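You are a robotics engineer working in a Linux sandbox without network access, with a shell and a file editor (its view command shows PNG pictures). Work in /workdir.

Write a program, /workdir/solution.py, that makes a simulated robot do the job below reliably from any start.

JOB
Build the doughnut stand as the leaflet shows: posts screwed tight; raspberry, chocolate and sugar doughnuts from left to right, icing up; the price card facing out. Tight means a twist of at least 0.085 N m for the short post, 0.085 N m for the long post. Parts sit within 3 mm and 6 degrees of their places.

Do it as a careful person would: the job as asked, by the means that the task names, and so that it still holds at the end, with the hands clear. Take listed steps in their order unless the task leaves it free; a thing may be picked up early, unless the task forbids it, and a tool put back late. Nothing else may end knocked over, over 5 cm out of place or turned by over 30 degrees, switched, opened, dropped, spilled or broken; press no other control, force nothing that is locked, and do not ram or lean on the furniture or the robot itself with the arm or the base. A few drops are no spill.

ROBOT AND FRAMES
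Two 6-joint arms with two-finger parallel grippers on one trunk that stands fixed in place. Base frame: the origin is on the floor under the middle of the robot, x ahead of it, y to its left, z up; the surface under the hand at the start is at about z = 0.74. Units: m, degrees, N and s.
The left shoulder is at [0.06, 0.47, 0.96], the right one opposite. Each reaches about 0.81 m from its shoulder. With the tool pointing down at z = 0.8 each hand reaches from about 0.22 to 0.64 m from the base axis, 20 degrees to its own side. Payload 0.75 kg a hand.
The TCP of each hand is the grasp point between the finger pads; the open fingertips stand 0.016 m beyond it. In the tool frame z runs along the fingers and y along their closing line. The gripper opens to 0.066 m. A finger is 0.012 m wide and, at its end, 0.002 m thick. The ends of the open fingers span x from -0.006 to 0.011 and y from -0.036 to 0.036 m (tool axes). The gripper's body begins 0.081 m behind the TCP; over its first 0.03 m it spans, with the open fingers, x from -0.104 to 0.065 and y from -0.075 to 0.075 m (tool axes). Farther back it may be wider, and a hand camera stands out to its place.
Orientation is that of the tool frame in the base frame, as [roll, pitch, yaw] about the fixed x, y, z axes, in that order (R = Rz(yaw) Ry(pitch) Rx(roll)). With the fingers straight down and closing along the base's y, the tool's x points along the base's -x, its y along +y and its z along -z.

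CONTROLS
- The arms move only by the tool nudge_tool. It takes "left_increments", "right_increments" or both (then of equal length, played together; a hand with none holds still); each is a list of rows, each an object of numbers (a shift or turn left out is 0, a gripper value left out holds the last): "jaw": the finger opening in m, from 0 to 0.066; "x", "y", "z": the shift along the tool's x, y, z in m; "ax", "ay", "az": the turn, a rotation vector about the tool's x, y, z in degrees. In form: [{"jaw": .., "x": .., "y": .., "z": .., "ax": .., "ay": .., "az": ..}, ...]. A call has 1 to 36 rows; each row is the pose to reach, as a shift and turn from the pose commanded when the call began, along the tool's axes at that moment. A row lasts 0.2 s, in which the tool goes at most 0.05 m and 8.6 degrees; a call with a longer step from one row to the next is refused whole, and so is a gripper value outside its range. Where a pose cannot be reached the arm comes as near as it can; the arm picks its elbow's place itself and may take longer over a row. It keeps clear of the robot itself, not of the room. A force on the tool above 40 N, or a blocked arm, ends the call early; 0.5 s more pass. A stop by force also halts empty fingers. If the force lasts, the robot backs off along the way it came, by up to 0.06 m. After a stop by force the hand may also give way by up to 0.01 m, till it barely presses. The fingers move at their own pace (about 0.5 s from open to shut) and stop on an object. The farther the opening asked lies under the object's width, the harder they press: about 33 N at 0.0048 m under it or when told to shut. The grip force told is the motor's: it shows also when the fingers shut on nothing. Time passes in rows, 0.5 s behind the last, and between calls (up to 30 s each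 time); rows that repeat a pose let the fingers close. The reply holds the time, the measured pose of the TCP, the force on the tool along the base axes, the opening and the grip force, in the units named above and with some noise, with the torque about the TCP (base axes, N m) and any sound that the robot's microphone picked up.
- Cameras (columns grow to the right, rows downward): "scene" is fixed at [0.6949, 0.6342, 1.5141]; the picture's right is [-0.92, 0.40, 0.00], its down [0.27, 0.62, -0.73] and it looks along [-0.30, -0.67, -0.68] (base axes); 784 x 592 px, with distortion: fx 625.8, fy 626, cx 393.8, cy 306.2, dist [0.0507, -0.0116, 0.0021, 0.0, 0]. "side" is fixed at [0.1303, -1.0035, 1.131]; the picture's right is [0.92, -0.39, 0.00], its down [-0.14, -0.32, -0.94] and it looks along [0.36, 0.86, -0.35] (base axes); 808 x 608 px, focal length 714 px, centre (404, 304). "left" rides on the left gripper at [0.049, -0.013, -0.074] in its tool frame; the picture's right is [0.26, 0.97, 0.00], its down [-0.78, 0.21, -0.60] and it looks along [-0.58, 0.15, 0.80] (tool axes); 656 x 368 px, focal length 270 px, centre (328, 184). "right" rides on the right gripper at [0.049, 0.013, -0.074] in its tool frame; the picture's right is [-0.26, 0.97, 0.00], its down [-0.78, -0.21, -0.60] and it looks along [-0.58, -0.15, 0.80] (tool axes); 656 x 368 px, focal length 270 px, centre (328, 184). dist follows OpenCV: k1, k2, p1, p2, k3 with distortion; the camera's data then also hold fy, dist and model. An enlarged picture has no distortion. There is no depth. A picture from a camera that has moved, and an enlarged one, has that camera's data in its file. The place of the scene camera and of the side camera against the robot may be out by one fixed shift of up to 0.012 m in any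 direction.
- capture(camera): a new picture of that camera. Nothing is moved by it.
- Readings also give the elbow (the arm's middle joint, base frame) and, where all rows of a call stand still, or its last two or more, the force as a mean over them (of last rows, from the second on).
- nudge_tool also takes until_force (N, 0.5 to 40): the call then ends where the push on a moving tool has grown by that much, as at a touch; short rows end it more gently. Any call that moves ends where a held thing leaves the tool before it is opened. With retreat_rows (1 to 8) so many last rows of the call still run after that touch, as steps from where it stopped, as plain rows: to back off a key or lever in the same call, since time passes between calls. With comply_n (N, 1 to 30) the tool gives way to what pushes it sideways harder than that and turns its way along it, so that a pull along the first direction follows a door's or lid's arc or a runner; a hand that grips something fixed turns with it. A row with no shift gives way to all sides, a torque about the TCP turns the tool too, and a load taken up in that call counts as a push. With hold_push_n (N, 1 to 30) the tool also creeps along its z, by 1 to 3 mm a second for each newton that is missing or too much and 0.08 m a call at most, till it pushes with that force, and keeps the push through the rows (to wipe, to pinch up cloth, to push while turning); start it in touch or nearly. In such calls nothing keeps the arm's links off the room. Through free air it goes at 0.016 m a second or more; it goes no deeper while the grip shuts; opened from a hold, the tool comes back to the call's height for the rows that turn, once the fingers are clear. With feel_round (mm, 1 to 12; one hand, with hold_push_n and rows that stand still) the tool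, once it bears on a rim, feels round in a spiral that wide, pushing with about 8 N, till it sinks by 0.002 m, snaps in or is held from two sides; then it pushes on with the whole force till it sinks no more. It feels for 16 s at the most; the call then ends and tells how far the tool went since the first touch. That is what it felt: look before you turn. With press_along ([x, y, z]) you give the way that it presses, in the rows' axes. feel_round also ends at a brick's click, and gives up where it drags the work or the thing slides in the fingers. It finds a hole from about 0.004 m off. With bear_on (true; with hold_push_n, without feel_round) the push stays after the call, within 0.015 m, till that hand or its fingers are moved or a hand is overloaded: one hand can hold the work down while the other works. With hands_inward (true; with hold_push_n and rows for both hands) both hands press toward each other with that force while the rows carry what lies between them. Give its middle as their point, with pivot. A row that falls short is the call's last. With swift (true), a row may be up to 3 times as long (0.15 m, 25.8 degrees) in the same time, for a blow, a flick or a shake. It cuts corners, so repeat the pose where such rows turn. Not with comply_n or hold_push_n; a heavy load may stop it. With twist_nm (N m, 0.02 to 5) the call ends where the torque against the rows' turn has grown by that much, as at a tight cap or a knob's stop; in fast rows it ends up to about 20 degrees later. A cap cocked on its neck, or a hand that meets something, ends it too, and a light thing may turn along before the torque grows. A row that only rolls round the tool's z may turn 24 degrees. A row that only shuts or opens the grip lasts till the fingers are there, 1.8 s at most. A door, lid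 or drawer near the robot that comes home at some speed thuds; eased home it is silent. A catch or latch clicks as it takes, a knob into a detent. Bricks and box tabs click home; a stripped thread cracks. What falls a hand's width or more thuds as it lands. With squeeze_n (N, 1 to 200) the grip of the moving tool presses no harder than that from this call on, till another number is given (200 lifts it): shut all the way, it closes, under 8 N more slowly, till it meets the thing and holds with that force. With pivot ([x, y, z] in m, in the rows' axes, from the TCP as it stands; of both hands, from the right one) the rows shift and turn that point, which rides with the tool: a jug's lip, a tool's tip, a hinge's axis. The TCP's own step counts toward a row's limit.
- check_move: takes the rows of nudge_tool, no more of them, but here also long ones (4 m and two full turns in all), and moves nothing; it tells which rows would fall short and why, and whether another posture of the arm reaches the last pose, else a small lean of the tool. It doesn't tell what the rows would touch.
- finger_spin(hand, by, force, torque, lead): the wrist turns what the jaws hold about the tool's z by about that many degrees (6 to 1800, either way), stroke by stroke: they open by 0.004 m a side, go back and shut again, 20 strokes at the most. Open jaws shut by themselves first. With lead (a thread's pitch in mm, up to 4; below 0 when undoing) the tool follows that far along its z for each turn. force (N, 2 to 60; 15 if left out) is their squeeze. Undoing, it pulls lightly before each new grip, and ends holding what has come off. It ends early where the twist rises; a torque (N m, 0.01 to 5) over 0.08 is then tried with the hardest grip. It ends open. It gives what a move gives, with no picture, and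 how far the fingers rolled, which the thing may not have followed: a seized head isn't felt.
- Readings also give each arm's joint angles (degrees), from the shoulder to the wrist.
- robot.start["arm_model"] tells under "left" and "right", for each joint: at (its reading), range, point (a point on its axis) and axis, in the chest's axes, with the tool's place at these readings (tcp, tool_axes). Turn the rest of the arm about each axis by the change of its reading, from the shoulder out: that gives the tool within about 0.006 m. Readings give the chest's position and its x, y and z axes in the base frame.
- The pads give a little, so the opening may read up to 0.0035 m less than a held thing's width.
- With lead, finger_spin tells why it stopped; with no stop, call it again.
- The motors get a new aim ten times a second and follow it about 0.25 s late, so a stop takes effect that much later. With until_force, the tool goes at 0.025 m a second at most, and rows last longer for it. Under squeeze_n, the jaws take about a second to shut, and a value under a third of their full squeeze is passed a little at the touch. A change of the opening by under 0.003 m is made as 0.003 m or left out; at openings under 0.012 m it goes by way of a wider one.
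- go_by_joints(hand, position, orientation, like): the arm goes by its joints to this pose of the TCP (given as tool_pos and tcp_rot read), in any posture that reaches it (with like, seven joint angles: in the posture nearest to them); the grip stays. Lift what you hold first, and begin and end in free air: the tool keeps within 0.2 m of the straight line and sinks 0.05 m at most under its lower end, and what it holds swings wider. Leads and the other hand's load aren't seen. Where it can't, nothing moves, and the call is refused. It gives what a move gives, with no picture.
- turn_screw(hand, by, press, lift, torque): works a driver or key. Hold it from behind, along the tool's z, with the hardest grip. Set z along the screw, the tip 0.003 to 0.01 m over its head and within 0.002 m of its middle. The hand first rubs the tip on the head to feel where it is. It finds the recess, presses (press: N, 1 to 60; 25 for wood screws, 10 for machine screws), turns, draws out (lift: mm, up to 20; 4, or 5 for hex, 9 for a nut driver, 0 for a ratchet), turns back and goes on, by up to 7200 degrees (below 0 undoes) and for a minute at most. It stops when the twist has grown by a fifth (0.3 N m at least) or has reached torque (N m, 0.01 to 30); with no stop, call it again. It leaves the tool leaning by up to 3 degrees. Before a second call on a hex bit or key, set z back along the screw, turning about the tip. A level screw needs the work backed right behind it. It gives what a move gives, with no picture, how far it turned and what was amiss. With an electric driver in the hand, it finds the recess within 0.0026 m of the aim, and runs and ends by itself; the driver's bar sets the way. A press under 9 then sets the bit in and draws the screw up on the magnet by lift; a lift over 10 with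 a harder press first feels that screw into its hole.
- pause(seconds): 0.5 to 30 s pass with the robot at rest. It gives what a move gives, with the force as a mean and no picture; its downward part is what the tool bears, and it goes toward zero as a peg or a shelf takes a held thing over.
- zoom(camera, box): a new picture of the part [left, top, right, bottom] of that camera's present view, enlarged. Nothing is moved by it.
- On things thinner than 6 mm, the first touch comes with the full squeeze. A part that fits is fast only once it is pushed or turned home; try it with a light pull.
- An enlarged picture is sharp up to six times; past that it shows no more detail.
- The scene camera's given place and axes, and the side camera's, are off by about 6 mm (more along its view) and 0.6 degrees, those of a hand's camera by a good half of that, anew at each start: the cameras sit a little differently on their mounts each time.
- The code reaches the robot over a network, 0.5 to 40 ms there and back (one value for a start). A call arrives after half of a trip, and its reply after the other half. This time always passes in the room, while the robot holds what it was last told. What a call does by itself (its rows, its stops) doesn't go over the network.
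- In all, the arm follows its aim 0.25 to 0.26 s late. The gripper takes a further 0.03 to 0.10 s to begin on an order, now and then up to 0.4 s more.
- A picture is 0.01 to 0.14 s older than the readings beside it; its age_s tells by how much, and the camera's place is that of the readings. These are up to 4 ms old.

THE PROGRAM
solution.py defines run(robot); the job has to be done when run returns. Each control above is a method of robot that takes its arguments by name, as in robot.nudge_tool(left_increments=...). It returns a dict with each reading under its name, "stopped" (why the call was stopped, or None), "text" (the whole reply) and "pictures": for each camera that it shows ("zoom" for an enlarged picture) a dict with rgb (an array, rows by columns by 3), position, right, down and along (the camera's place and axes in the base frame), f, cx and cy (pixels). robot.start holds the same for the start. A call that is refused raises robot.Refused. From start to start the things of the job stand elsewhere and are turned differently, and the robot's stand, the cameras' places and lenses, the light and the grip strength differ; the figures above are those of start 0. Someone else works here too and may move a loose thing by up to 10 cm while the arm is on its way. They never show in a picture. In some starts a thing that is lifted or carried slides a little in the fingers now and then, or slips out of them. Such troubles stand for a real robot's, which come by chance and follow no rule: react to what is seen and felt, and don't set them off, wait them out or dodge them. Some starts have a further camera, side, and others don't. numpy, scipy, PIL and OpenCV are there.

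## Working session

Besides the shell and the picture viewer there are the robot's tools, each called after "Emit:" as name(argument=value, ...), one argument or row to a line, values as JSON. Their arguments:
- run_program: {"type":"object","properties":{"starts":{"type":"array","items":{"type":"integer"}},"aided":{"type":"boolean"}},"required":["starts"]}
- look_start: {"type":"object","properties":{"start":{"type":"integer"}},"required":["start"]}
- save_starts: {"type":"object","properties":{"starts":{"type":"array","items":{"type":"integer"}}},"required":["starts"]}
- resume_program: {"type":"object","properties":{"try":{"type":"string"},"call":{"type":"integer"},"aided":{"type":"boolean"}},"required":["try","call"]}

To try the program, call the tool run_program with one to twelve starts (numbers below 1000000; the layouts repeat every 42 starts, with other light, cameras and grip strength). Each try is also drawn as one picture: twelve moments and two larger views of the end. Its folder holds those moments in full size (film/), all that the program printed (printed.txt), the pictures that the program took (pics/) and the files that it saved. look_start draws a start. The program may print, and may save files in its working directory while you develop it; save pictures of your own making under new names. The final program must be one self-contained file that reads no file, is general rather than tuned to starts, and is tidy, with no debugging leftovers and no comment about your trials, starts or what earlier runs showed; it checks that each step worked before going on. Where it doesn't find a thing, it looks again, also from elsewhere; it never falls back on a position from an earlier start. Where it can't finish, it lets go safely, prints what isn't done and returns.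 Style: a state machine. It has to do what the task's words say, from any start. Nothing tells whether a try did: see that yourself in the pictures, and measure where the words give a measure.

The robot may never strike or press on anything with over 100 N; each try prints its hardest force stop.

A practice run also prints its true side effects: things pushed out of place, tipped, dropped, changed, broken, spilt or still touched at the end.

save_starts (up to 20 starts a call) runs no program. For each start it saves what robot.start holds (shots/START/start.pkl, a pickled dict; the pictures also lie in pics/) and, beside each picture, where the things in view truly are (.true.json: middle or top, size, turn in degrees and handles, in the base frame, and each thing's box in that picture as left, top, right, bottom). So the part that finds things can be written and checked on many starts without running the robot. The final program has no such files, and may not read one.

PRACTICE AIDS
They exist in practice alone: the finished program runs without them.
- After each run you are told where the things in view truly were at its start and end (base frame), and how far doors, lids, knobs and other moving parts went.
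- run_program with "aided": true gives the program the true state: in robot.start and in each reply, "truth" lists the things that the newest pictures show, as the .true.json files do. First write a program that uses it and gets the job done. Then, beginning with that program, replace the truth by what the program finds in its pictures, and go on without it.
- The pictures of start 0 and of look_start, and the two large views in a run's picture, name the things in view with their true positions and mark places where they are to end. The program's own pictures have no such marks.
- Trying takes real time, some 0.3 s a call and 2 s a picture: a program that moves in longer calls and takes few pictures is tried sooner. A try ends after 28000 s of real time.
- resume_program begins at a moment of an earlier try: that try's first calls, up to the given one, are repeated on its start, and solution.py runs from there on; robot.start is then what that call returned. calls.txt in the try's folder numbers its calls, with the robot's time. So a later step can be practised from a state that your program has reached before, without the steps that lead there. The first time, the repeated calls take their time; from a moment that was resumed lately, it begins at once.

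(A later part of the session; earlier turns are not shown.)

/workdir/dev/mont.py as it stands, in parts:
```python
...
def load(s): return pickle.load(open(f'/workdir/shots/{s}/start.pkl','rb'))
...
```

View /workdir/out/b.png

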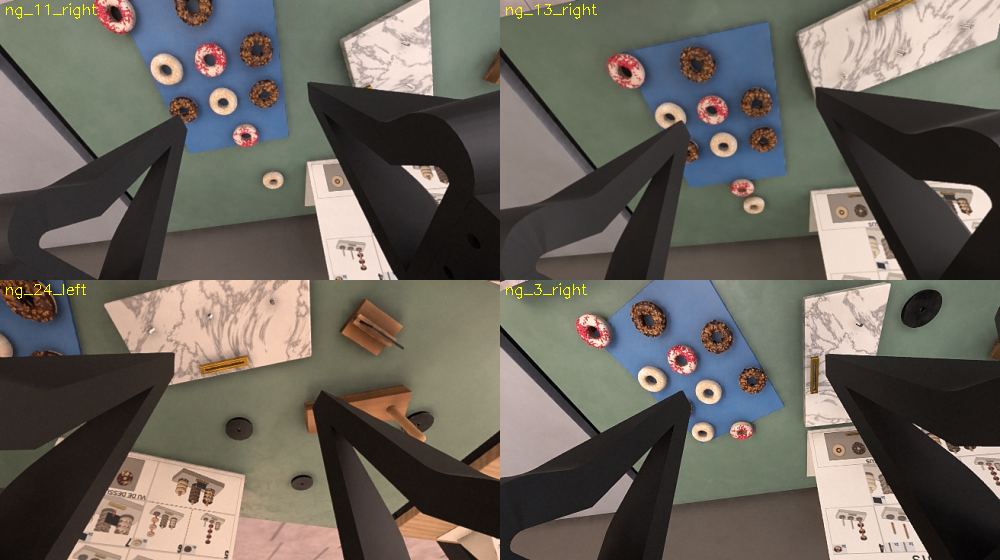

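View /workdir/out/a.png

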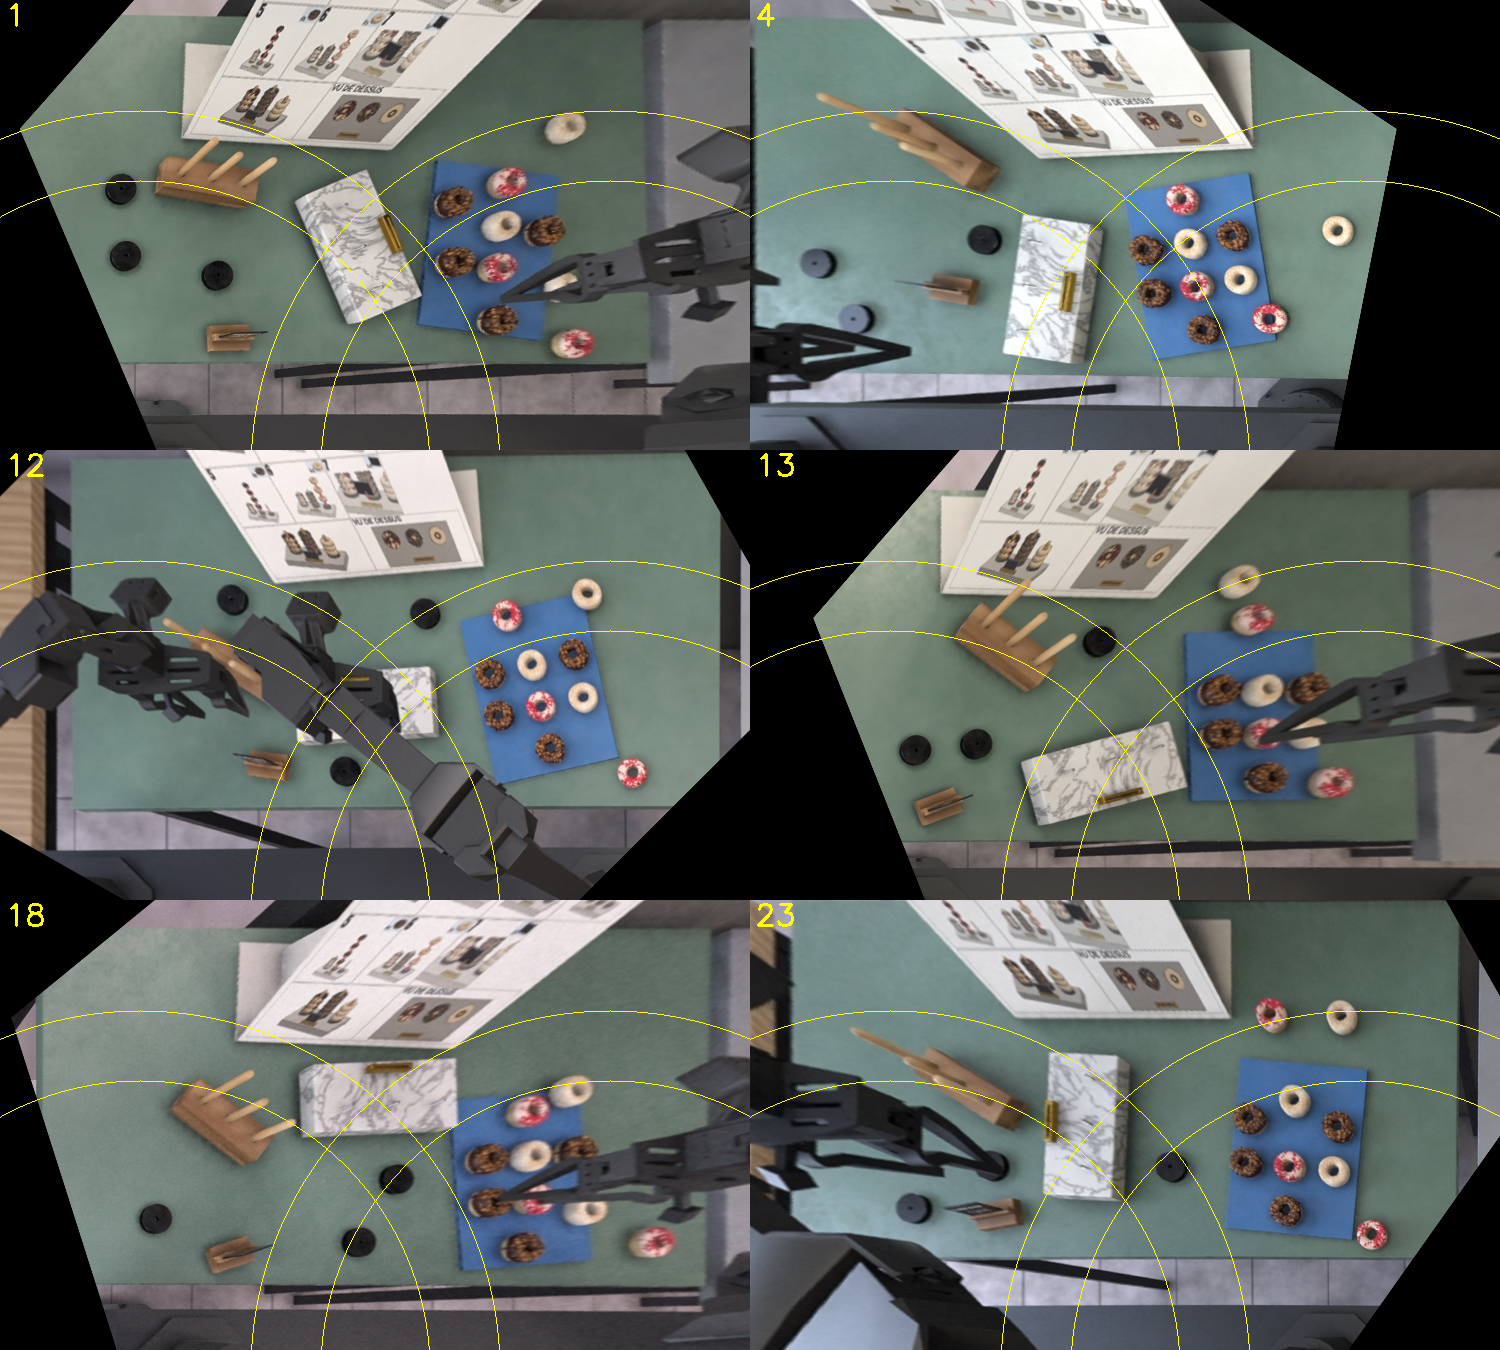

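```bash
mkdir -p /workdir/src && cd /workdir && cat > src/10_head.py <<'EOF'
"""Builds the doughnut stand of the leaflet."""
import cv2
import numpy as np
from scipy import ndimage
from scipy.optimize import least_squares
from scipy.spatial.transform import Rotation

# ---------------------------------------------------------------- the parts (m)
TABLE = 0.740
TRAY = TABLE + 0.006
SLAB = np.array([0.270, 0.130, 0.026])
MARBLE = TABLE + SLAB[2]
# Places on the stand: origin in the middle of the marble's top, -y towards the customer.
STUDS = np.array([[-0.085, 0.022, 0.0], [0.0, 0.022, 0.0], [0.085, 0.022, 0.0]])
STUD_HEIGHT = 0.019
SLOT = np.array([0.0, -0.048, 0.0])
BRASS = np.array([0.076, 0.014, 0.010])
DISC_RADIUS, DISC_HEIGHT = 0.029, 0.009
RING_RADIUS, RING_HEIGHT = 0.0272, 0.021
POST_RADIUS = 0.007
POST_LENGTHS = (0.085, 0.105, 0.085)
CARD = np.array([0.060, 0.003, 0.046])
UP = np.array([0.0, 0.0, 1.0])


class Setback(Exception):
    """A step did not work out; the state machine looks again and repeats it."""


EOF
cat > src/20_geom.py <<'EOF'
# ---------------------------------------------------------------- geometry
def rot_y(degrees):
    c, s = np.cos(np.radians(degrees)), np.sin(np.radians(degrees))
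    return np.array([[c, 0.0, s], [0.0, 1.0, 0.0], [-s, 0.0, c]])


def rot_z(degrees):
    c, s = np.cos(np.radians(degrees)), np.sin(np.radians(degrees))
    return np.array([[c, -s, 0.0], [s, c, 0.0], [0.0, 0.0, 1.0]])


def pose(position=(0.0, 0.0, 0.0), rotation=None):
    matrix = np.eye(4)
    matrix[:3, 3] = position
    if rotation is not None:
        matrix[:3, :3] = rotation
    return matrix


def inverse(frame):
    return pose(-frame[:3, :3].T @ frame[:3, 3], frame[:3, :3].T)


def apply(frame, points):
    return np.asarray(points, float) @ frame[:3, :3].T + frame[:3, 3]


def shifted(frame, shift):
    return pose(frame[:3, 3] + shift, frame[:3, :3])


def from_twist(twist):
    """Pose from a shift (m) and a rotation vector (degrees)."""
    return pose(twist[:3], cv2.Rodrigues(np.radians(np.asarray(twist[3:6], float)))[0])


def to_twist(frame):
    return np.r_[frame[:3, 3], Rotation.from_matrix(frame[:3, :3]).as_rotvec(degrees=True)]


def heading(vector):
    return np.degrees(np.arctan2(vector[1], vector[0]))


def wrap(degrees):
    return (degrees + 180.0) % 360.0 - 180.0


def lean(axis):
    """Angle between an axis and the vertical."""
    return np.degrees(np.arccos(min(1.0, abs(axis[2]))))


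def flat_distance(a, b):
    return np.linalg.norm(np.asarray(a)[..., :2] - np.asarray(b)[..., :2], axis=-1)


def tool_rotation(azimuth, tilt=0.0):
    """Fingers down, leaning by tilt towards azimuth, closing level and across it."""
    return rot_z(azimuth) @ rot_y(180.0 - tilt)


def lathe(profile, sides=48):
    """Points of a round body from its (radius, height) profile."""
    turn = np.linspace(0.0, 2 * np.pi, sides, endpoint=False)
    return np.array([[r * np.cos(a), r * np.sin(a), z] for r, z in profile for a in turn])


def block(low, high, step=np.inf):
    """Points on the surface of a box, at most step apart."""
    axes = [np.linspace(a, b, max(2, int(np.ceil((b - a) / step)) + 1)) for a, b in zip(low, high)]
    points = np.stack(np.meshgrid(*axes, indexing="ij"), -1).reshape(-1, 3)
    return points[(np.isclose(points, low) | np.isclose(points, high)).any(1)]


EOF
cat > src/30_arm.py <<'EOF'
# ---------------------------------------------------------------- the arms
SHOULDERS = {"left": np.array([0.06, 0.47, 0.96]), "right": np.array([0.06, -0.47, 0.96])}
UPPER_ARM = np.array([0.06, 0.0, 0.30])
FOREARM, HAND_LENGTH = 0.30, 0.1998
JOINT_LOW = np.array([-110.0, -60.0, 22.0, -100.0, 8.0, -168.0])
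JOINT_HIGH = np.array([110.0, 66.0, 165.0, 100.0, 121.0, 168.0])
WIDE_OPEN = 0.066
FINGERTIP = np.array([0.0015, 0.0, 0.016])
# Cross sections of a finger: z, lowest x, highest x, inner and outer y beyond the half opening.
FINGER = np.array([[0.016, -0.004, 0.007, 0.0, 0.002], [-0.025, -0.019, 0.016, 0.0035, 0.020],
                   [-0.045, -0.028, 0.028, 0.005, 0.026], [-0.068, -0.021, 0.020, 0.007, 0.026]])
HAND_BODY = np.vstack([block((-0.020, -0.075, -0.097), (0.020, 0.075, -0.074), 0.014),
                       block((0.038, -0.025, -0.092), (0.062, 0.025, -0.070), 0.014),
                       block((-0.116, -0.025, -0.135), (-0.060, 0.025, -0.095), 0.018),
                       block((-0.040, -0.030, -0.200), (0.040, 0.030, -0.100), 0.030)])


def finger_section(row, side, opening):
    z, x0, x1, y0, y1 = row
    return [[x, side * (opening / 2 + y), z] for x in (x0, (x0 + x1) / 2, x1) for y in (y0, y1)]


def hand_points(opening):
    """Points all over the hand, in the tool frame."""
    rows = [[np.interp(-z, -FINGER[:, 0], column) for column in FINGER.T]
            for z in np.linspace(FINGER[0, 0], FINGER[-1, 0], 13)]
    return np.vstack([HAND_BODY] + [finger_section(row, side, opening) for row in rows for side in (-1, 1)])


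class Arm:
    """One arm, with a model of its joint errors and of its joints' friction.

    Poses are true poses in the base frame; joints are in the terms of the readings.
    """

    def __init__(self, robot, hand):
        self.robot, self.hand = robot, hand
        self.side = 1.0 if hand == "right" else -1.0
        self.shoulder = SHOULDERS[hand]
        self.errors = np.zeros(15)          # joint offsets, gravity flex, camera mount
        self.lag_trim = np.zeros((6, 2))    # learnt part of the lag, by joint and direction
        self.command = None                 # joints last commanded; None when not known
        self.load = None                    # points of the held thing, in the tool frame
        self.table_tint = None
        self.take_reading(robot.start)
        self.jaw = self.opening
        self.nominal_mount = inverse(self.forward(self.q)) @ picture_pose(robot.start["pictures"][hand])

    # ---- model
    def chain(self, q):
        turned = rot_z(self.side * q[0])
        upper = turned @ rot_y(q[1])
        fore = upper @ rot_y(q[2])
        rolled = fore @ rot_z(self.side * q[3])
        tool = rolled @ rot_y(q[4]) @ rot_z(self.side * q[5])
        elbow = self.shoulder + upper @ UPPER_ARM
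        wrist = elbow + fore[:, 2] * FOREARM
        points = np.array([self.shoulder, self.shoulder, elbow, wrist, wrist, wrist])
        axes = np.array([self.side * UP, turned[:, 1], turned[:, 1], self.side * fore[:, 2], rolled[:, 1],
                         self.side * tool[:, 2]])
        return pose(wrist + tool[:, 2] * HAND_LENGTH, tool), points, axes

    def forward(self, q):
        return self.chain(q)[0]

    def backward(self, tool):
        wrist = tool[:3, 3] - tool[:3, 2] * HAND_LENGTH - self.shoulder
        span, upper = np.linalg.norm(wrist), np.linalg.norm(UPPER_ARM)
        if not 0.1 < span < upper + FOREARM:
            return None
        at_shoulder = np.degrees(np.arccos((upper ** 2 + span ** 2 - FOREARM ** 2) / (2 * upper * span)))
        at_wrist = np.degrees(np.arccos((FOREARM ** 2 + span ** 2 - upper ** 2) / (2 * FOREARM * span)))
        slope = heading((wrist[2], np.hypot(wrist[0], wrist[1])))
        lift = slope - at_shoulder - heading(UPPER_ARM[[2, 0]])
        rest = (rot_z(heading(wrist)) @ rot_y(slope + at_wrist)).T @ tool[:3, :3]
        return np.array([self.side * heading(wrist), lift, slope + at_wrist - lift, self.side * heading(rest[:, 2]),
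                         np.degrees(np.arccos(np.clip(rest[2, 2], -1, 1))),
                         self.side * heading((-rest[2, 0], rest[2, 1]))])

    @staticmethod
    def weight_torques(q):
        """Rough torques of the arm's own weight about the shoulder, the elbow and the wrist (N m)."""
        upper = np.linalg.norm(UPPER_ARM) * np.sin(np.radians(q[1] + heading(UPPER_ARM[[2, 0]])))
        fore = FOREARM * np.sin(np.radians(q[1] + q[2]))
        hand = 0.08 * np.sin(np.radians(q[1] + q[2] + q[4] * np.sign(np.cos(np.radians(q[3])))))
        return 7.85 * np.array([2.5 * upper + 1.5 * fore + hand, 1.5 * fore + hand, hand])

    def joint_errors(self, q, errors):
        total = errors[:6].copy()
        total[[1, 2, 4]] += errors[6:9] * self.weight_torques(q)
        return total

    def tool_at(self, q, errors=None):
        return self.forward(q + self.joint_errors(q, self.errors if errors is None else errors))

    def mount(self, errors=None):
        return self.nominal_mount @ from_twist((self.errors if errors is None else errors)[9:])

    def joints_for(self, tool):
        """The readings at which the tool truly has this pose, or None if it is out of reach."""
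        q = self.backward(tool)
        if q is None:
            return None
        q = q - self.joint_errors(q - self.joint_errors(q, self.errors), self.errors)
        return q if np.all(q > JOINT_LOW) and np.all(q < JOINT_HIGH) else None

    @property
    def tool(self):
        return self.tool_at(self.q)

    def take_reading(self, reply):
        """Fuses the rounded joint angles with the finer readings of the tool and the elbow."""
        q = np.delete(np.array(reply[self.hand + "_joint angles"], float), 2)
        turn = Rotation.from_euler("xyz", reply[self.hand + "_tcp_rot"], degrees=True).as_matrix()
        tool, points, axes = self.chain(q)
        at_tool = np.radians(np.cross(axes, tool[:3, 3] - points).T)
        at_elbow = np.radians(np.cross(axes, points[2] - points).T) * (np.arange(6) < 2)
        metre = 700.0
        slopes = np.vstack([np.eye(6), axes.T, metre * at_tool, metre * at_elbow])
        misses = np.r_[np.zeros(6), to_twist(pose(rotation=turn @ tool[:3, :3].T))[3:],
                       metre * (reply[self.hand + "_tool_pos"] - tool[:3, 3]),
                       metre * (reply[self.hand + "_elbow"] - points[2])]
        self.q = q + np.linalg.lstsq(slopes, misses, rcond=None)[0]
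        self.opening = reply[self.hand + "_opening"]
        self.reply = reply

    # ---- motion
    def lag(self, q, way):
        """How far each joint ends from its command when it moves the given way (-1, 0 or 1)."""
        shoulder, elbow, wrist = self.weight_torques(q)
        sag = np.array([0.0, 0.165 * shoulder, 0.15 * elbow, 0.0, 0.1 + 0.3 * wrist, 0.0])
        friction = np.array([0.30, 0.108 * abs(shoulder), 0.42, 0.18, 0.22, 0.40])
        trim = np.where(way == 0, self.lag_trim.mean(1), self.lag_trim[np.arange(6), (way > 0).astype(int)])
        return sag - way * friction + trim

    def sync(self):
        """Makes the commanded pose known again, without moving."""
        command = self.q - self.lag(self.q, np.zeros(6))
        command[2] = max(command[2], JOINT_LOW[2] - 6.0)
        tool = self.forward(command)
        self.take_reading(self.robot.go_by_joints(
            hand=self.hand, position=tool[:3, 3].tolist(), like=np.insert(command, 2, 0.0).tolist(),
            orientation=Rotation.from_matrix(tool[:3, :3]).as_euler("xyz", degrees=True).tolist()))
        self.command = command

    def nudge(self, twists, **options):
        rows = [dict(zip(("x", "y", "z", "ax", "ay", "az"), map(float, twist)), jaw=float(self.jaw))
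                for twist in twists]
        self.take_reading(self.robot.nudge_tool(**{self.hand + "_increments": rows}, **options))

    def send(self, commands, **options):
        """Plays joint commands, a row each, with rows put in between where a step is too long."""
        if self.command is None:
            self.sync()
        rows = [self.command]
        for command in commands:
            step = to_twist(inverse(self.forward(rows[-1])) @ self.forward(command))
            parts = int(max(np.linalg.norm(step[:3]) / 0.045, np.linalg.norm(step[3:]) / 8.0)) + 1
            rows += list(np.linspace(rows[-1], command, parts + 1)[1:])
        for first in range(1, len(rows), 36):
            origin = inverse(self.forward(self.command))
            batch = rows[first:first + 36]
            self.nudge([to_twist(origin @ self.forward(row)) for row in batch], **options)
            self.command = batch[-1]
            if self.reply["stopped"]:
                self.command = None
                raise Setback(f"the {self.hand} arm was stopped: {self.reply['stopped']}")

    def follow(self, path, learn=True, rest=0):
        """Leads the joints along a path, commanding each ahead by its friction."""
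        if self.command is None:
            self.sync()
        way, anchor, commands = np.zeros(6), self.q.copy(), []
        for q in path:
            moving = np.abs(q - anchor) > (0.04, 0.07, 0.08, 0.1, 0.1, 0.3)
            way = np.where(moving, np.sign(q - anchor), way)
            anchor = np.where(moving, q, anchor)
            commands.append(q - self.lag(q, way))
        self.send(commands + commands[-1:] * rest)
        miss = self.q - path[-1]
        if learn and np.abs(miss).max() < 2.0:
            for joint in np.flatnonzero(way):
                self.lag_trim[joint, int(way[joint] > 0)] += 0.4 * miss[joint]
            self.lag_trim = np.clip(self.lag_trim, -0.7, 0.7)

    def line_path(self, start, goal, speed):
        """Joints along a straight line of the tool, a row apart; None if a part is out of reach."""
        twist = to_twist(inverse(start) @ goal)
        rows = int(max(np.linalg.norm(twist[:3]) / (0.2 * speed), np.linalg.norm(twist[3:]) / 5.0)) + 1
        path = [self.joints_for(start @ from_twist(twist * (row + 1) / rows)) for row in range(rows)]
        return None if any(q is None for q in path) else path

    def line(self, goal, speed=0.05, **options):
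        path = self.line_path(self.tool, goal, speed)
        if path is None:
            raise Setback(f"a pose is out of the {self.hand} arm's reach")
        self.follow(path, **options)

    def glide(self, corners, speed=0.2):
        """Runs through joint corners with a soft start and a soft stop."""
        corners = np.array([self.q] + list(corners))
        tools = [self.forward(q) for q in corners]
        steps = [to_twist(inverse(a) @ b) for a, b in zip(tools, tools[1:])]
        rows = np.cumsum([0.0] + [max(np.linalg.norm(step[:3]) / (0.2 * speed), np.linalg.norm(step[3:]) / 7.5,
                                      np.abs(turn).max() / 7.5, 1e-3)
                                  for step, turn in zip(steps, np.diff(corners, axis=0))])
        count = int(np.ceil(rows[-1])) + 3
        paces = np.minimum(1.0, np.minimum(np.arange(1, count + 1), np.arange(count, 0, -1)) / 3.0)
        stations = np.cumsum(paces) / paces.sum() * rows[-1]
        self.follow([np.array([np.interp(s, rows, column) for column in corners.T]) for s in stations], rest=1)

    def settle(self, goal, point=FINGERTIP, level=0.0007, height=0.001, tries=8):
        """Corrects the pose until a point of the tool is within the tolerances of its place."""
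        for _ in range(tries):
            miss = apply(self.tool, point) - apply(goal, point)
            if np.hypot(miss[0], miss[1]) <= level and abs(miss[2]) <= height:
                return True
            self.line(goal)
        return False

    def grip(self, opening, squeeze=200, rows=3):
        """Sets the fingers while the arm stands still."""
        self.jaw = opening
        self.send([self.q - self.lag(self.q, np.zeros(6))] * rows, squeeze_n=squeeze)

    # ---- the hand's camera
    def look(self, box=None):
        if box is None:
            return View(self.robot.capture(camera=self.hand)["pictures"][self.hand], self)
        return View(self.robot.zoom(camera=self.hand, box=[int(edge) for edge in box])["pictures"]["zoom"], self)


EOF
cat > src/40_view.py <<'EOF'
# ---------------------------------------------------------------- pictures
TABLE_TINT = np.array([-0.16, -0.08])   # log(red / green) and log(blue / green) of the table in white light


def picture_pose(picture):
    u, _, v = np.linalg.svd(np.array([picture["right"], picture["down"], picture["along"]], float).T)
    return pose(picture["position"], u @ v)


def ramp(values, zero, one):
    return np.clip((values - zero) / (one - zero), 0.0, 1.0)


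class View:
    """A picture without distortion, with its camera's pose and a colour class for each pixel."""

    def __init__(self, picture, arm=None):
        self.rgb = np.asarray(picture["rgb"])
        self.focal = picture["f"]
        self.centre = np.array([picture["cx"], picture["cy"]]) - 0.5
        self.read_pose = picture_pose(picture)
        self.arm = arm
        if arm:
            self.q, self.opening = arm.q.copy(), arm.opening
        self.smooth = cv2.GaussianBlur(self.rgb.astype(np.float32), (0, 0), 0.8)
        self.open = self.beside_fingers() if arm else np.ones(self.rgb.shape[:2], np.float32)
        self.classify()

    def pose_with(self, errors):
        creep = inverse(self.arm.forward(self.q)) @ self.read_pose
        return self.arm.tool_at(self.q, errors) @ creep @ from_twist(errors[9:])

    @property
    def pose(self):
        return self.pose_with(self.arm.errors) if self.arm else self.read_pose

    def project(self, points, camera=None):
        local = apply(inverse(self.pose if camera is None else camera), points)
        return local[..., :2] / np.maximum(local[..., 2:], 1e-3) * self.focal + self.centre

    def on_plane(self, pixels, height):
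        """Where the rays through these pixels meet a level plane."""
        camera = self.pose
        flat = (np.asarray(pixels, float) - self.centre) / self.focal
        rays = np.concatenate([flat, np.ones(flat.shape[:-1] + (1,))], -1) @ camera[:3, :3].T
        return camera[:3, 3] + rays * (height - camera[2, 3]) / np.minimum(rays[..., 2:], -1e-3)

    def sample(self, image, pixels):
        pixels = np.clip(pixels, -1e4, 1e4).astype(np.float32)
        return cv2.remap(image, pixels[..., 0], pixels[..., 1], cv2.INTER_LINEAR)

    def beside_fingers(self):
        mask = np.ones(self.rgb.shape[:2], np.uint8)
        for side in (-1, 1):
            for near, far in zip(FINGER, FINGER[1:]):
                corners = finger_section(near, side, self.opening) + finger_section(far, side, self.opening)
                pixels = self.project(corners, self.arm.mount())
                cv2.fillConvexPoly(mask, cv2.convexHull(np.clip(pixels, -2e4, 2e4).astype(np.int32)), 0)
        margin = int(self.focal * (0.015 if self.arm.errors.any() else 0.06))
        return cv2.erode(mask, np.ones((2 * margin + 1,) * 2, np.uint8)).astype(np.float32)

    def classify(self):
        """Rates every pixel, after taking out the colour cast that the table shows."""
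        logs = np.log(self.smooth + 4.0)
        tint = np.stack([logs[..., 0] - logs[..., 1], logs[..., 2] - logs[..., 1]], -1)
        greenish = ((tint.sum(-1) < -0.13) & (np.abs(tint[..., 0] - tint[..., 1] + 0.05) < 0.33) & (tint[..., 0] < 0.04)
                    & (self.smooth[..., 1] > 60) & (self.open > 0))
        known = self.arm.table_tint if self.arm else None
        if greenish.mean() > (0.25 if known is not None else 0.02):
            known = np.r_[np.median(tint[greenish], axis=0), np.median(self.smooth[..., 1][greenish])]
        elif known is None:
            known = np.r_[TABLE_TINT, 130.0]
        if self.arm:
            self.arm.table_tint = known
        self.red, self.blue = np.moveaxis((tint - known[:2] + TABLE_TINT).astype(np.float32), -1, 0)
        self.light = self.smooth[..., 1] / np.float32(known[2])
        green, warmth = -(self.red + self.blue) / 2, self.red - self.blue
        self.table = (ramp(green, 0.045, 0.075) * ramp(warmth, 0.14, 0.08) * ramp(warmth, -0.38, -0.30)
                      * ramp(self.light, 0.25, 0.35))
        self.tray = ramp(warmth, -0.33, -0.43) * ramp(self.light, 0.15, 0.25)
        self.white = ramp(np.abs(green), 0.07, 0.045) * ramp(np.abs(warmth), 0.2, 0.13) * ramp(self.light, 0.6, 0.8)
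        self.warm = ramp(warmth, 0.10, 0.18) * ramp(self.red, -0.04, 0.01)
        self.brass = ramp(self.blue, -0.65, -0.85) * ramp(self.red + 0.4 * self.blue, 0.05, -0.05)
        self.dark = ramp(self.light, 0.72, 0.55) * (1 - self.table) * (1 - self.tray) * ramp(warmth, 0.25, 0.15)


def outline(view, camera, shape, count):
    """Points on the outline of a convex shape, their pixels and the outward normals there."""
    pixels = view.project(shape, camera)
    hull = cv2.convexHull(pixels.astype(np.float32), returnPoints=False)[:, 0]
    after = np.roll(hull, -1)
    edges = pixels[after] - pixels[hull]
    lengths = np.linalg.norm(edges, axis=1) + 1e-9
    ends = np.cumsum(lengths)
    stations = (np.arange(count) + 0.5) / count * ends[-1]
    index = np.searchsorted(ends, stations)
    part = (1 - (ends[index] - stations) / lengths[index])[:, None]
    points = shape[hull[index]] * (1 - part) + shape[after[index]] * part
    normals = edges[index][:, ::-1] * (1, -1) / lengths[index, None]
    placed = view.project(points, camera)
    outward = np.sign(np.sum(normals * (placed - pixels[hull].mean(0)), axis=1))
    return points, placed, normals * outward[:, None]


def find_edges(view, pixels, normals, reach, inside, outside):
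    """Seeks along each normal the step from inside to outside; gives its pixel and whether it is there."""
    band = int(np.clip(view.focal / 45, 6, 14))
    steps = np.arange(-reach - band - 2, reach + band + 2.1, 0.5)
    lines = pixels[:, None] + steps[None, :, None] * normals[:, None]
    within = ndimage.uniform_filter1d(view.sample(inside, lines), band, axis=1)
    without = ndimage.uniform_filter1d(view.sample(outside, lines), band, axis=1)
    shift = band // 2 + 2
    score = np.roll(within, shift, axis=1) * np.roll(without, -shift, axis=1)
    slope = np.linalg.norm(np.gradient(view.sample(view.smooth, lines), axis=1), axis=2)
    slope *= view.sample(view.open, lines) > 0.99
    rating = ramp(score, 0.3, 0.7) * slope * (np.abs(steps) <= reach) * (1 - 0.3 * np.abs(steps) / reach)
    best = np.clip(rating.argmax(1), 1, len(steps) - 2)
    each = np.arange(len(pixels))
    before, peak, after = (slope[each, best + k] for k in (-1, 0, 1))
    fine = np.clip(0.5 * (before - after) / np.minimum(before - 2 * peak + after, -1e-3), -1, 1)
    return pixels + (steps[best] + 0.5 * fine)[:, None] * normals, rating[each, best] > 1.0


def fit_shape(views, shape, guess, spread, rate, reaches, frame=None, count=120, keep=None):
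    """Fits a convex shape's pose to its outlines in the views.

    spread: how far the pose may leave the guess, along and about its own axes (m, degrees).
    rate: gives a view's ratings of the inside and the outside. reaches: search widths (m), wide to narrow.
    frame: gives a view's camera pose in the frame of the fit; the base frame if left out.
    Returns the pose and the share of the outline in view that agrees with it.
    """
    spread, state, support = np.asarray(spread, float), np.zeros(6), 0.0
    cameras = [view.pose if frame is None else frame(view) for view in views]
    ratings = [rate(view) for view in views]
    for reach in reaches:
        placed, found, in_view = guess @ from_twist(state * spread), [], 0
        for view, camera, (inside, outside) in zip(views, cameras, ratings):
            points, pixels, normals = outline(view, inverse(placed) @ camera, shape, count)
            pixel_size = np.linalg.norm(apply(placed, points.mean(0)) - camera[:3, 3]) / view.focal
            hits, good = find_edges(view, pixels, normals, np.clip(reach / pixel_size, 2, 150), inside, outside)
            wanted = view.sample(view.open, pixels[None])[0] > 0.99
            if keep is not None:
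                wanted &= keep(points)
            good &= wanted
            in_view += wanted.sum()
            found.append((view, camera, points[good], hits[good], normals[good] * pixel_size))
        if sum(len(entry[2]) for entry in found) < 10:
            return guess, 0.0
        noise = max(reach / 6, 0.0003)

        def misses(x):
            moved = guess @ from_twist(x * spread)
            return np.concatenate([np.sum((view.project(apply(moved, points), camera) - hits) * scale, axis=1)
                                   for view, camera, points, hits, scale in found])

        def residuals(x):
            scaled = misses(x) / noise
            return np.r_[np.sign(scaled) * np.sqrt(np.log1p(scaled ** 2)), x]

        state = least_squares(residuals, state, method="lm", diff_step=None, max_nfev=120).x
        support = np.sum(np.abs(misses(state)) < max(reach / 2, 0.0008)) / max(in_view, count / 3)
    return guess @ from_twist(state * spread), support


EOF
cat > src/50_stand.py <<'EOF'
# ---------------------------------------------------------------- the marble base, and calibration on it
CELL = 0.004
MAP_X, MAP_Y = np.arange(0.12, 0.96, CELL), np.arange(-0.80, 0.80, CELL)
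MAP = np.stack(np.meshgrid(MAP_X, MAP_Y, indexing="ij"), -1)
EDGE_ROUNDING = 0.0006
SLAB_SHAPE = block(np.r_[-SLAB[:2] / 2, -SLAB[2]] + EDGE_ROUNDING, np.r_[SLAB[:2] / 2, 0.0] - EDGE_ROUNDING)
VEIN_CELL = 0.0005
VEIN_GRID = np.stack(np.meshgrid(np.arange(-0.145, 0.145, VEIN_CELL), np.arange(-0.075, 0.075, VEIN_CELL), [0.0],
                                 indexing="ij"), -1)[:, :, 0]


def from_above(view, image, height):
    """A rating of a view, laid out on the map of the table as if it lay at this height."""
    points = np.concatenate([MAP, np.full(MAP.shape[:2] + (1,), height)], -1)
    return view.sample(image * view.open, view.project(points))


def box_kernel(size, yaw, half=0.17, offset=(0.0, 0.0)):
    axis = np.arange(-round(half / CELL), round(half / CELL) + 1) * CELL
    local = np.stack(np.meshgrid(axis, axis, indexing="ij"), -1) @ rot_z(yaw)[:2, :2] - offset
    return np.all(np.abs(local) <= np.asarray(size)[:2] / 2, axis=-1).astype(np.float32)


def correlate(layer, kernel):
    return cv2.filter2D(layer.astype(np.float32), -1, kernel / kernel.sum(), borderType=cv2.BORDER_CONSTANT)


def peak_of(score):
    index = np.unravel_index(score.argmax(), score.shape)
    return MAP[index], score[index]


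def spot_slab(view):
    """Rough pose of the white slab with its brass slot, and a score of the match."""
    white = from_above(view, np.maximum(view.white, view.brass), MARBLE)
    ground = from_above(view, np.maximum(view.table, view.tray), MARBLE)
    brass = from_above(view, view.brass, MARBLE + BRASS[2])
    best = (None, 0.0)
    for yaw in range(0, 180, 5):
        face = box_kernel(SLAB[:2], yaw)
        border = box_kernel(SLAB[:2] + 0.06, yaw) - box_kernel(SLAB[:2] + 0.02, yaw)
        shape = correlate(white - 2 * ground, face) + 0.5 * correlate(ground - white, border)
        for turn in (yaw, yaw - 180):
            slot = correlate(brass, box_kernel(BRASS[:2] + 0.012, turn, 0.08, SLOT[:2]))
            place, score = peak_of(shape * ramp(slot, 0.03, 0.2) + 0.3 * slot)
            if score > best[1]:
                best = (pose(np.r_[place, MARBLE], rot_z(turn)), score)
    return best


def rate_slab(view):
    return view.white, np.maximum(view.table, view.tray)


def vein_image(view, camera):
    """The marble's top as seen from above: its veins, and where it is in plain sight."""
    pixels = view.project(VEIN_GRID, camera)
    grey = np.log(view.sample(view.rgb.mean(2, dtype=np.float32), pixels) + 20.0)
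    clear = (view.sample(view.white * view.open, pixels) > 0.5).astype(np.uint8)
    clear = cv2.morphologyEx(clear, cv2.MORPH_CLOSE, np.ones((5, 5), np.uint8)) > 0
    clear &= np.all(np.abs(VEIN_GRID[..., :2]) < SLAB[:2] / 2 - 0.003, axis=-1)
    for stud in STUDS:
        slant = (stud - camera[:3, 3])[:2] * STUD_HEIGHT / max(camera[2, 3] - STUD_HEIGHT, 0.02)
        clear &= flat_distance(VEIN_GRID, stud[:2] + slant / 2) > np.linalg.norm(slant) / 2 + 0.005
    weight = clear.astype(np.float32)
    level = cv2.GaussianBlur(grey * weight, (0, 0), 8) / (cv2.GaussianBlur(weight, (0, 0), 8) + 1e-4)
    return (cv2.GaussianBlur(grey, (0, 0), 1) - level) * weight, weight


def match_veins(view, camera, veins, reach):
    """Points of the marble and their pixels, by matching patches of its veins."""
    image, weight = (np.pad(layer, reach) for layer in vein_image(view, camera))
    half, points, seen = 16, [], []
    for i in range(half + 20, veins.shape[0] - half - 20, half):
        for j in range(half + 20, veins.shape[1] - half - 20, half):
            patch = veins[i - half:i + half + 1, j - half:j + half + 1]
            window = np.s_[i - half:i + half + 1 + 2 * reach, j - half:j + half + 1 + 2 * reach]
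            if np.isnan(patch).any() or patch.std() < 0.02 or weight[window].sum() < 0.95 * patch.size:
                continue
            match = cv2.matchTemplate(image[window], patch, cv2.TM_CCOEFF_NORMED)
            a, b = np.unravel_index(match.argmax(), match.shape)
            if match[a, b] < 0.75 or not (0 < a < 2 * reach and 0 < b < 2 * reach):
                continue
            near = match[a - 1:a + 2, b - 1:b + 2]
            mixed = (near[2, 2] + near[0, 0] - near[0, 2] - near[2, 0]) / 4
            curve = [[near[0, 1] - 2 * near[1, 1] + near[2, 1], mixed], [mixed, near[1, 0] - 2 * near[1, 1] + near[1, 2]]]
            if np.linalg.eigvalsh(curve)[1] > -0.004:
                continue
            fine = np.linalg.solve(curve, [(near[0, 1] - near[2, 1]) / 2, (near[1, 0] - near[1, 2]) / 2])
            points.append(VEIN_GRID[i, j])
            seen.append(VEIN_GRID[i, j] + np.r_[np.array([a, b]) - reach + np.clip(fine, -1, 1), 0.0] * VEIN_CELL)
    return np.array(points), view.project(np.reshape(seen, (-1, 3)), camera)


def fit_veins(view, guess, veins, spread, reaches=(16, 4)):
    """The slab's pose that makes its veins fit the view, and the number of patches that agree."""
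    spread, state, camera, agreeing = np.asarray(spread, float), np.zeros(6), view.pose, 0
    for reach in reaches:
        points, pixels = match_veins(view, inverse(guess @ from_twist(state * spread)) @ camera, veins, reach)
        if len(points) < 6:
            return guess, 0

        def residuals(x, noise):
            placed = apply(guess @ from_twist(x * spread), points)
            scaled = (view.project(placed, camera) - pixels).ravel() / noise
            return np.r_[np.sign(scaled) * np.sqrt(np.log1p(scaled ** 2)), x]

        fine = 0.3 * view.focal / 270
        for noise in (0.5 * reach * fine, fine):
            fit = least_squares(residuals, state, args=(noise,), method="lm", max_nfev=150)
            state = fit.x
        agreeing = int(np.sum(np.abs(fit.fun[:-6]).reshape(-1, 2).max(1) < 1.5))
    return guess @ from_twist(state * spread), agreeing


def fingertip_edges(views):
    """Points along the two fingertips, and the pixels and normals of their edges in the views."""
    sample = views[0]
    brightest = np.max([view.smooth.mean(2) for view in views], axis=0)
    mount = sample.arm.mount()
    points, hits, normals = [], [], []
    for side in (-1, 1):
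        tips = np.array([[x, side * WIDE_OPEN / 2, FINGERTIP[2]] for x in np.linspace(-0.001, 0.004, 5)])
        pixels = sample.project(tips, mount)
        along = (pixels[-1] - pixels[0]) / np.linalg.norm(pixels[-1] - pixels[0])
        normal = np.array([along[1], -along[0]]) * side
        steps = np.arange(-30, 30.1, 0.5)
        profile = sample.sample(brightest, pixels[:, None] + steps[None, :, None] * normal).mean(0)
        rise = np.gradient(profile)
        top = int(np.clip(rise.argmax(), 3, len(steps) - 4))
        edge = np.average(steps[top - 3:top + 4], weights=np.maximum(rise[top - 3:top + 4], 1e-6))
        points.append(tips[2])
        hits.append(pixels[2] + edge * normal)
        normals.append(normal)
    return np.array(points), np.array(hits), np.array(normals)


ERROR_SPREAD = np.array([1.5, 1.5, 1.5, 2.5, 2.5, 2.5, 0.1, 0.15, 0.3, 0.004, 0.004, 0.006, 0.4, 0.4, 0.4])
SIGHTING_NOISE = np.array([0.00025, 0.00025, 0.0005, 0.12, 0.12, 0.06])


def calibrate(arms, sightings, stands, tips):
    """Fits the arms' errors and the slab's poses to the sightings (view, camera on the slab, pose number)."""
    def unpack(x):
        errors = {arm: x[15 * k:15 * k + 15] * ERROR_SPREAD for k, arm in enumerate(arms)}
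        moves = x[15 * len(arms):].reshape(-1, 3) * (0.05, 0.05, 10.0)
        return errors, [stand @ pose((dx, dy, 0.0), rot_z(turn)) for stand, (dx, dy, turn) in zip(stands, moves)]

    def residuals(x):
        errors, slabs = unpack(x)
        parts = [x]
        for view, camera, number in sightings:
            miss = to_twist(inverse(slabs[number]) @ view.pose_with(errors[view.arm]) @ inverse(camera))
            scaled = miss / SIGHTING_NOISE
            parts.append(scaled / (1 + scaled @ scaled / 40) ** 0.25)
        for view, (points, hits, normals) in tips:
            placed = view.project(points, view.arm.mount(errors[view.arm]))
            parts.append(np.sum((placed - hits) * normals, axis=1) / 0.7)
        return np.concatenate(parts)

    start = np.r_[np.concatenate([arm.errors / ERROR_SPREAD for arm in arms]), np.zeros(3 * len(stands))]
    fit = least_squares(residuals, start, method="lm", max_nfev=40 * len(start))
    errors, slabs = unpack(fit.x)
    for arm in arms:
        arm.errors = errors[arm]
    return slabs, np.sqrt(np.mean(fit.fun[len(start):] ** 2))


EOF
cat > dev/common.py <<'EOF'
import glob,pickle,sys,json,os
import numpy as np
np.set_printoptions(precision=2,suppress=True,linewidth=200)
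def source(parts=None):
    return ''.join(open(f).read() for f in sorted(glob.glob('/workdir/src/*.py')) if parts is None or int(os.path.basename(f)[:2])<=parts)
def lib(g,parts=None):
    src=source(parts);open('/tmp/sol_lib.py','w').write(src);exec(compile(src,'/tmp/sol_lib.py','exec'),g)
class Stub:
    class Refused(Exception):pass
    def __init__(s,n):s.start=pickle.load(open(f'/workdir/shots/{n}/start.pkl','rb'))
TRUTH=pickle.load(open('/workdir/dev/truth.pkl','rb'))
EOF
cat > dev/t1.py <<'EOF'
from common import *
lib(globals(),50)
import time
for run,n in(('005_start0',0),('005_start5',5)):
    log=pickle.load(open(f'/workdir/runs/{run}/log.pkl','rb'));rb=Stub(n);arms={h:Arm(rb,h) for h in('left','right')}
    views=[]
    for l in log:
        if l['tag']=='cal':
            a=arms[l['h']];a.q=l['q'];views.append(View(l['pic'],a))
    views=views[1:9]+views[17:25]
    t=time.time();B,sc=spot_slab(views[0]);print(B[:3,3],heading(B[:3,0]),sc,time.time()-t)
    cams=[];t=time.time()
    for v in views:
        P,sup=fit_shape([v],SLAB_SHAPE,B,[.03,.03,.02,5,5,8],rate_slab,(.03,.015,.006,.003,.002),count=200);cams.append(inverse(P)@v.pose);print(round(sup,2),end=' ')
    print(time.time()-t)
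    for it in range(2):
        ims=[vein_image(v,c) for v,c in zip(views,cams)];W=sum(w for i,w in ims);veins=np.where(W>0,sum(i for i,w in ims)/np.maximum(W,1),np.nan).astype(np.float32)
        new=[]
        for v,c in zip(views,cams):
            P,k=fit_veins(v,v.pose@inverse(c),veins,[.01,.01,.01,3,3,3],(6,3));new.append(inverse(P)@v.pose)
            if it==0:print(k,to_twist(c@inverse(new[-1]))*[1e3,1e3,1e3,1,1,1])
        cams=new
    print(time.time()-t)
    tips=[(vs[0],fingertip_edges(vs)) for vs in(views[:8],views[8:])]
    for tp in([],tips):
        for a in arms.values():a.errors[:]=0
        S,r=calibrate(list(arms.values()),[(v,c,0) for v,c in zip(views,cams)],[B],tp);print('rms',r,S[0][:3,3]*1000,heading(S[0][:3,0]),time.time()-t)
        for a in arms.values():print(a.errors[:9],to_twist(a.mount()@inverse(a.nominal_mount))[3:],(a.mount()-a.nominal_mount)[:3,3]*1000)
        for v,(p,h,nn) in tips:print('tips',np.sum((v.project(p,v.arm.mount())-h)*nn,axis=1))
    cv2.imwrite(f'/workdir/out/veins{n}.png',np.clip(np.nan_to_num(veins.T[::-1],nan=-1)*400+128,0,255))
EOF
cd dev && python3 t1.py
```

```text
[ 0.43 -0.06  0.77] -75.0 1.229192 0.8151299953460693
0.99 0.98 0.99 1.0 0.99 0.99 0.98 1.0 0.98 0.99 0.99 0.98 1.0 0.99 0.82 1.0 0.5020601749420166
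246 [ 0.23  0.02  0.03  0.15 -0.08  0.01]
175 [ 0.29  0.14  0.2  -0.18 -0.17 -0.1 ]
145 [ 0.25  0.56  0.03 -0.72 -0.43 -0.18]
239 [ 0.32 -0.29  0.37  0.04  0.07  0.08]
211 [ 0.41 -0.38  0.18  0.27 -0.02 -0.02]
200 [ 0.14  0.26 -0.43  0.12 -0.22 -0.03]
235 [-0.21  0.05  0.26 -0.02 -0.06 -0.01]
224 [ 0.54  0.22 -0.1   0.13 -0.01 -0.01]
284 [-0.56  0.43 -0.61 -0.24  0.17  0.15]
202 [-0.03 -0.51  0.55 -0.1   0.07  0.07]
200 [-0.4  -0.32  0.51 -0.15 -0.18 -0.01]
238 [-0.4   0.22  0.63 -0.89 -0.18 -0.03]
177 [-0.41 -0.32 -1.11 -0.05  0.47  0.02]
229 [-0.61 -0.47 -0.21  0.49 -0.12 -0.05]
191 [-0.07 -1.25  0.43  0.17  0.06  0.09]
117 [-0.39 -0.05 -0.44  0.2   0.03  0.01]
9.996647357940674
rms 0.7198547588110037 [435.58 -55.63 766.  ] -78.3264405843498 11.485913753509521
[-0.39  0.5  -0.08 -1.03 -0.37 -2.05  0.02 -0.02  0.29] [-0.07  0.15  0.06] [ 1.05 -1.78 -6.11]
[ 0.16  0.35 -0.42  0.91 -1.92  2.5  -0.02  0.03  0.09] [-0.05 -0.12  0.09] [ 1.15 -1.27  3.59]
tips [ 5.08 -0.86]
tips [-4.43  1.37]
rms 0.7940696534694648 [436.68 -54.07 766.  ] -78.20715623236873 12.78598666191101
[-0.42 -0.04  0.63 -1.05 -0.65 -1.95  0.04 -0.08  0.51] [-0.06  0.3   0.07] [ 0.56 -0.51 -4.78]
[ 0.26  1.1  -1.09  0.91 -1.89  2.49 -0.06  0.1  -0.24] [-0.07 -0.11  0.07] [ 1.   -2.09  2.15]
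tips [0.93 0.23]
tips [-0.87  0.07]
[0.42 0.08 0.77] -59.99999999999999 0.75083494 0.7194991111755371
1.0 0.93 1.0 0.99 0.99 0.99 0.98 0.98 0.97 0.98 0.97 0.97 0.99 0.99 0.97 0.79 0.4861412048339844
137 [-0.59  0.47  0.04  0.02 -0.25  0.07]
216 [ 0.08 -0.14  0.29  0.3   0.13 -0.05]
236 [-0.    0.58 -0.26 -0.12 -0.21 -0.05]
164 [ 0.42  0.42 -0.32  0.08 -0.17 -0.03]
197 [ 0.45 -0.21  0.21  0.31  0.11  0.1 ]
238 [ 0.33 -0.13 -0.2   0.67 -0.12  0.12]
140 [ 0.47 -0.44 -0.94  0.03 -0.28  0.13]
249 [ 0.56  0.27  0.08 -0.02  0.14  0.1 ]
119 [ 0.06 -0.16 -0.11  0.52  0.32  0.18]
99 [-0.57 -0.83 -0.28  0.47  0.   -0.01]
211 [-0.34 -0.84  0.38  0.04 -0.16 -0.01]
178 [-0.83 -0.42  1.75 -0.87 -0.05 -0.02]
248 [-0.51  0.64 -0.62 -0.26  0.17  0.13]
170 [ 0.22 -0.25  0.34 -0.03  0.23  0.15]
150 [-0.1  -0.31  0.34  0.25  0.14  0.15]
139 [ 0.41 -1.14  0.28  0.29  0.16  0.18]
9.703365087509155
rms 0.5267165578896038 [428.64  75.22 766.  ] -59.439496319224155 11.09036660194397
[ 0.57  0.23  0.35 -1.41 -1.56  2.24 -0.01 -0.02  0.04] [-0.15  0.37 -0.02] [ 4.35 -4.92 -5.22]
[-1.08 -0.12  0.24  2.48  0.74  0.06 -0.04 -0.01  0.02] [-0.4  -0.02  0.  ] [ 3.03  1.01 -3.54]
tips [-0.98  0.57]
tips [-2.87 -0.71]
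rms 0.5454100472469336 [428.89  75.92 766.  ] -59.34329708133235 12.462511539459229
[ 0.48  0.15  0.4  -1.4  -1.58  2.24 -0.01 -0.01  0.04] [-0.17  0.37 -0.04] [ 4.36 -5.14 -5.21]
[-1.06  0.43 -0.12  2.48  0.78 -0.01 -0.06 -0.02 -0.21] [-0.41 -0.03 -0.  ] [ 3.2   0.77 -5.28]
tips [-0.54  0.21]
tips [-0.46 -0.31][ WARN:0@16.265] global loadsave.cpp:1063 imwrite_ Unsupported depth image for selected encoder is fallbacked to CV_8U.
```

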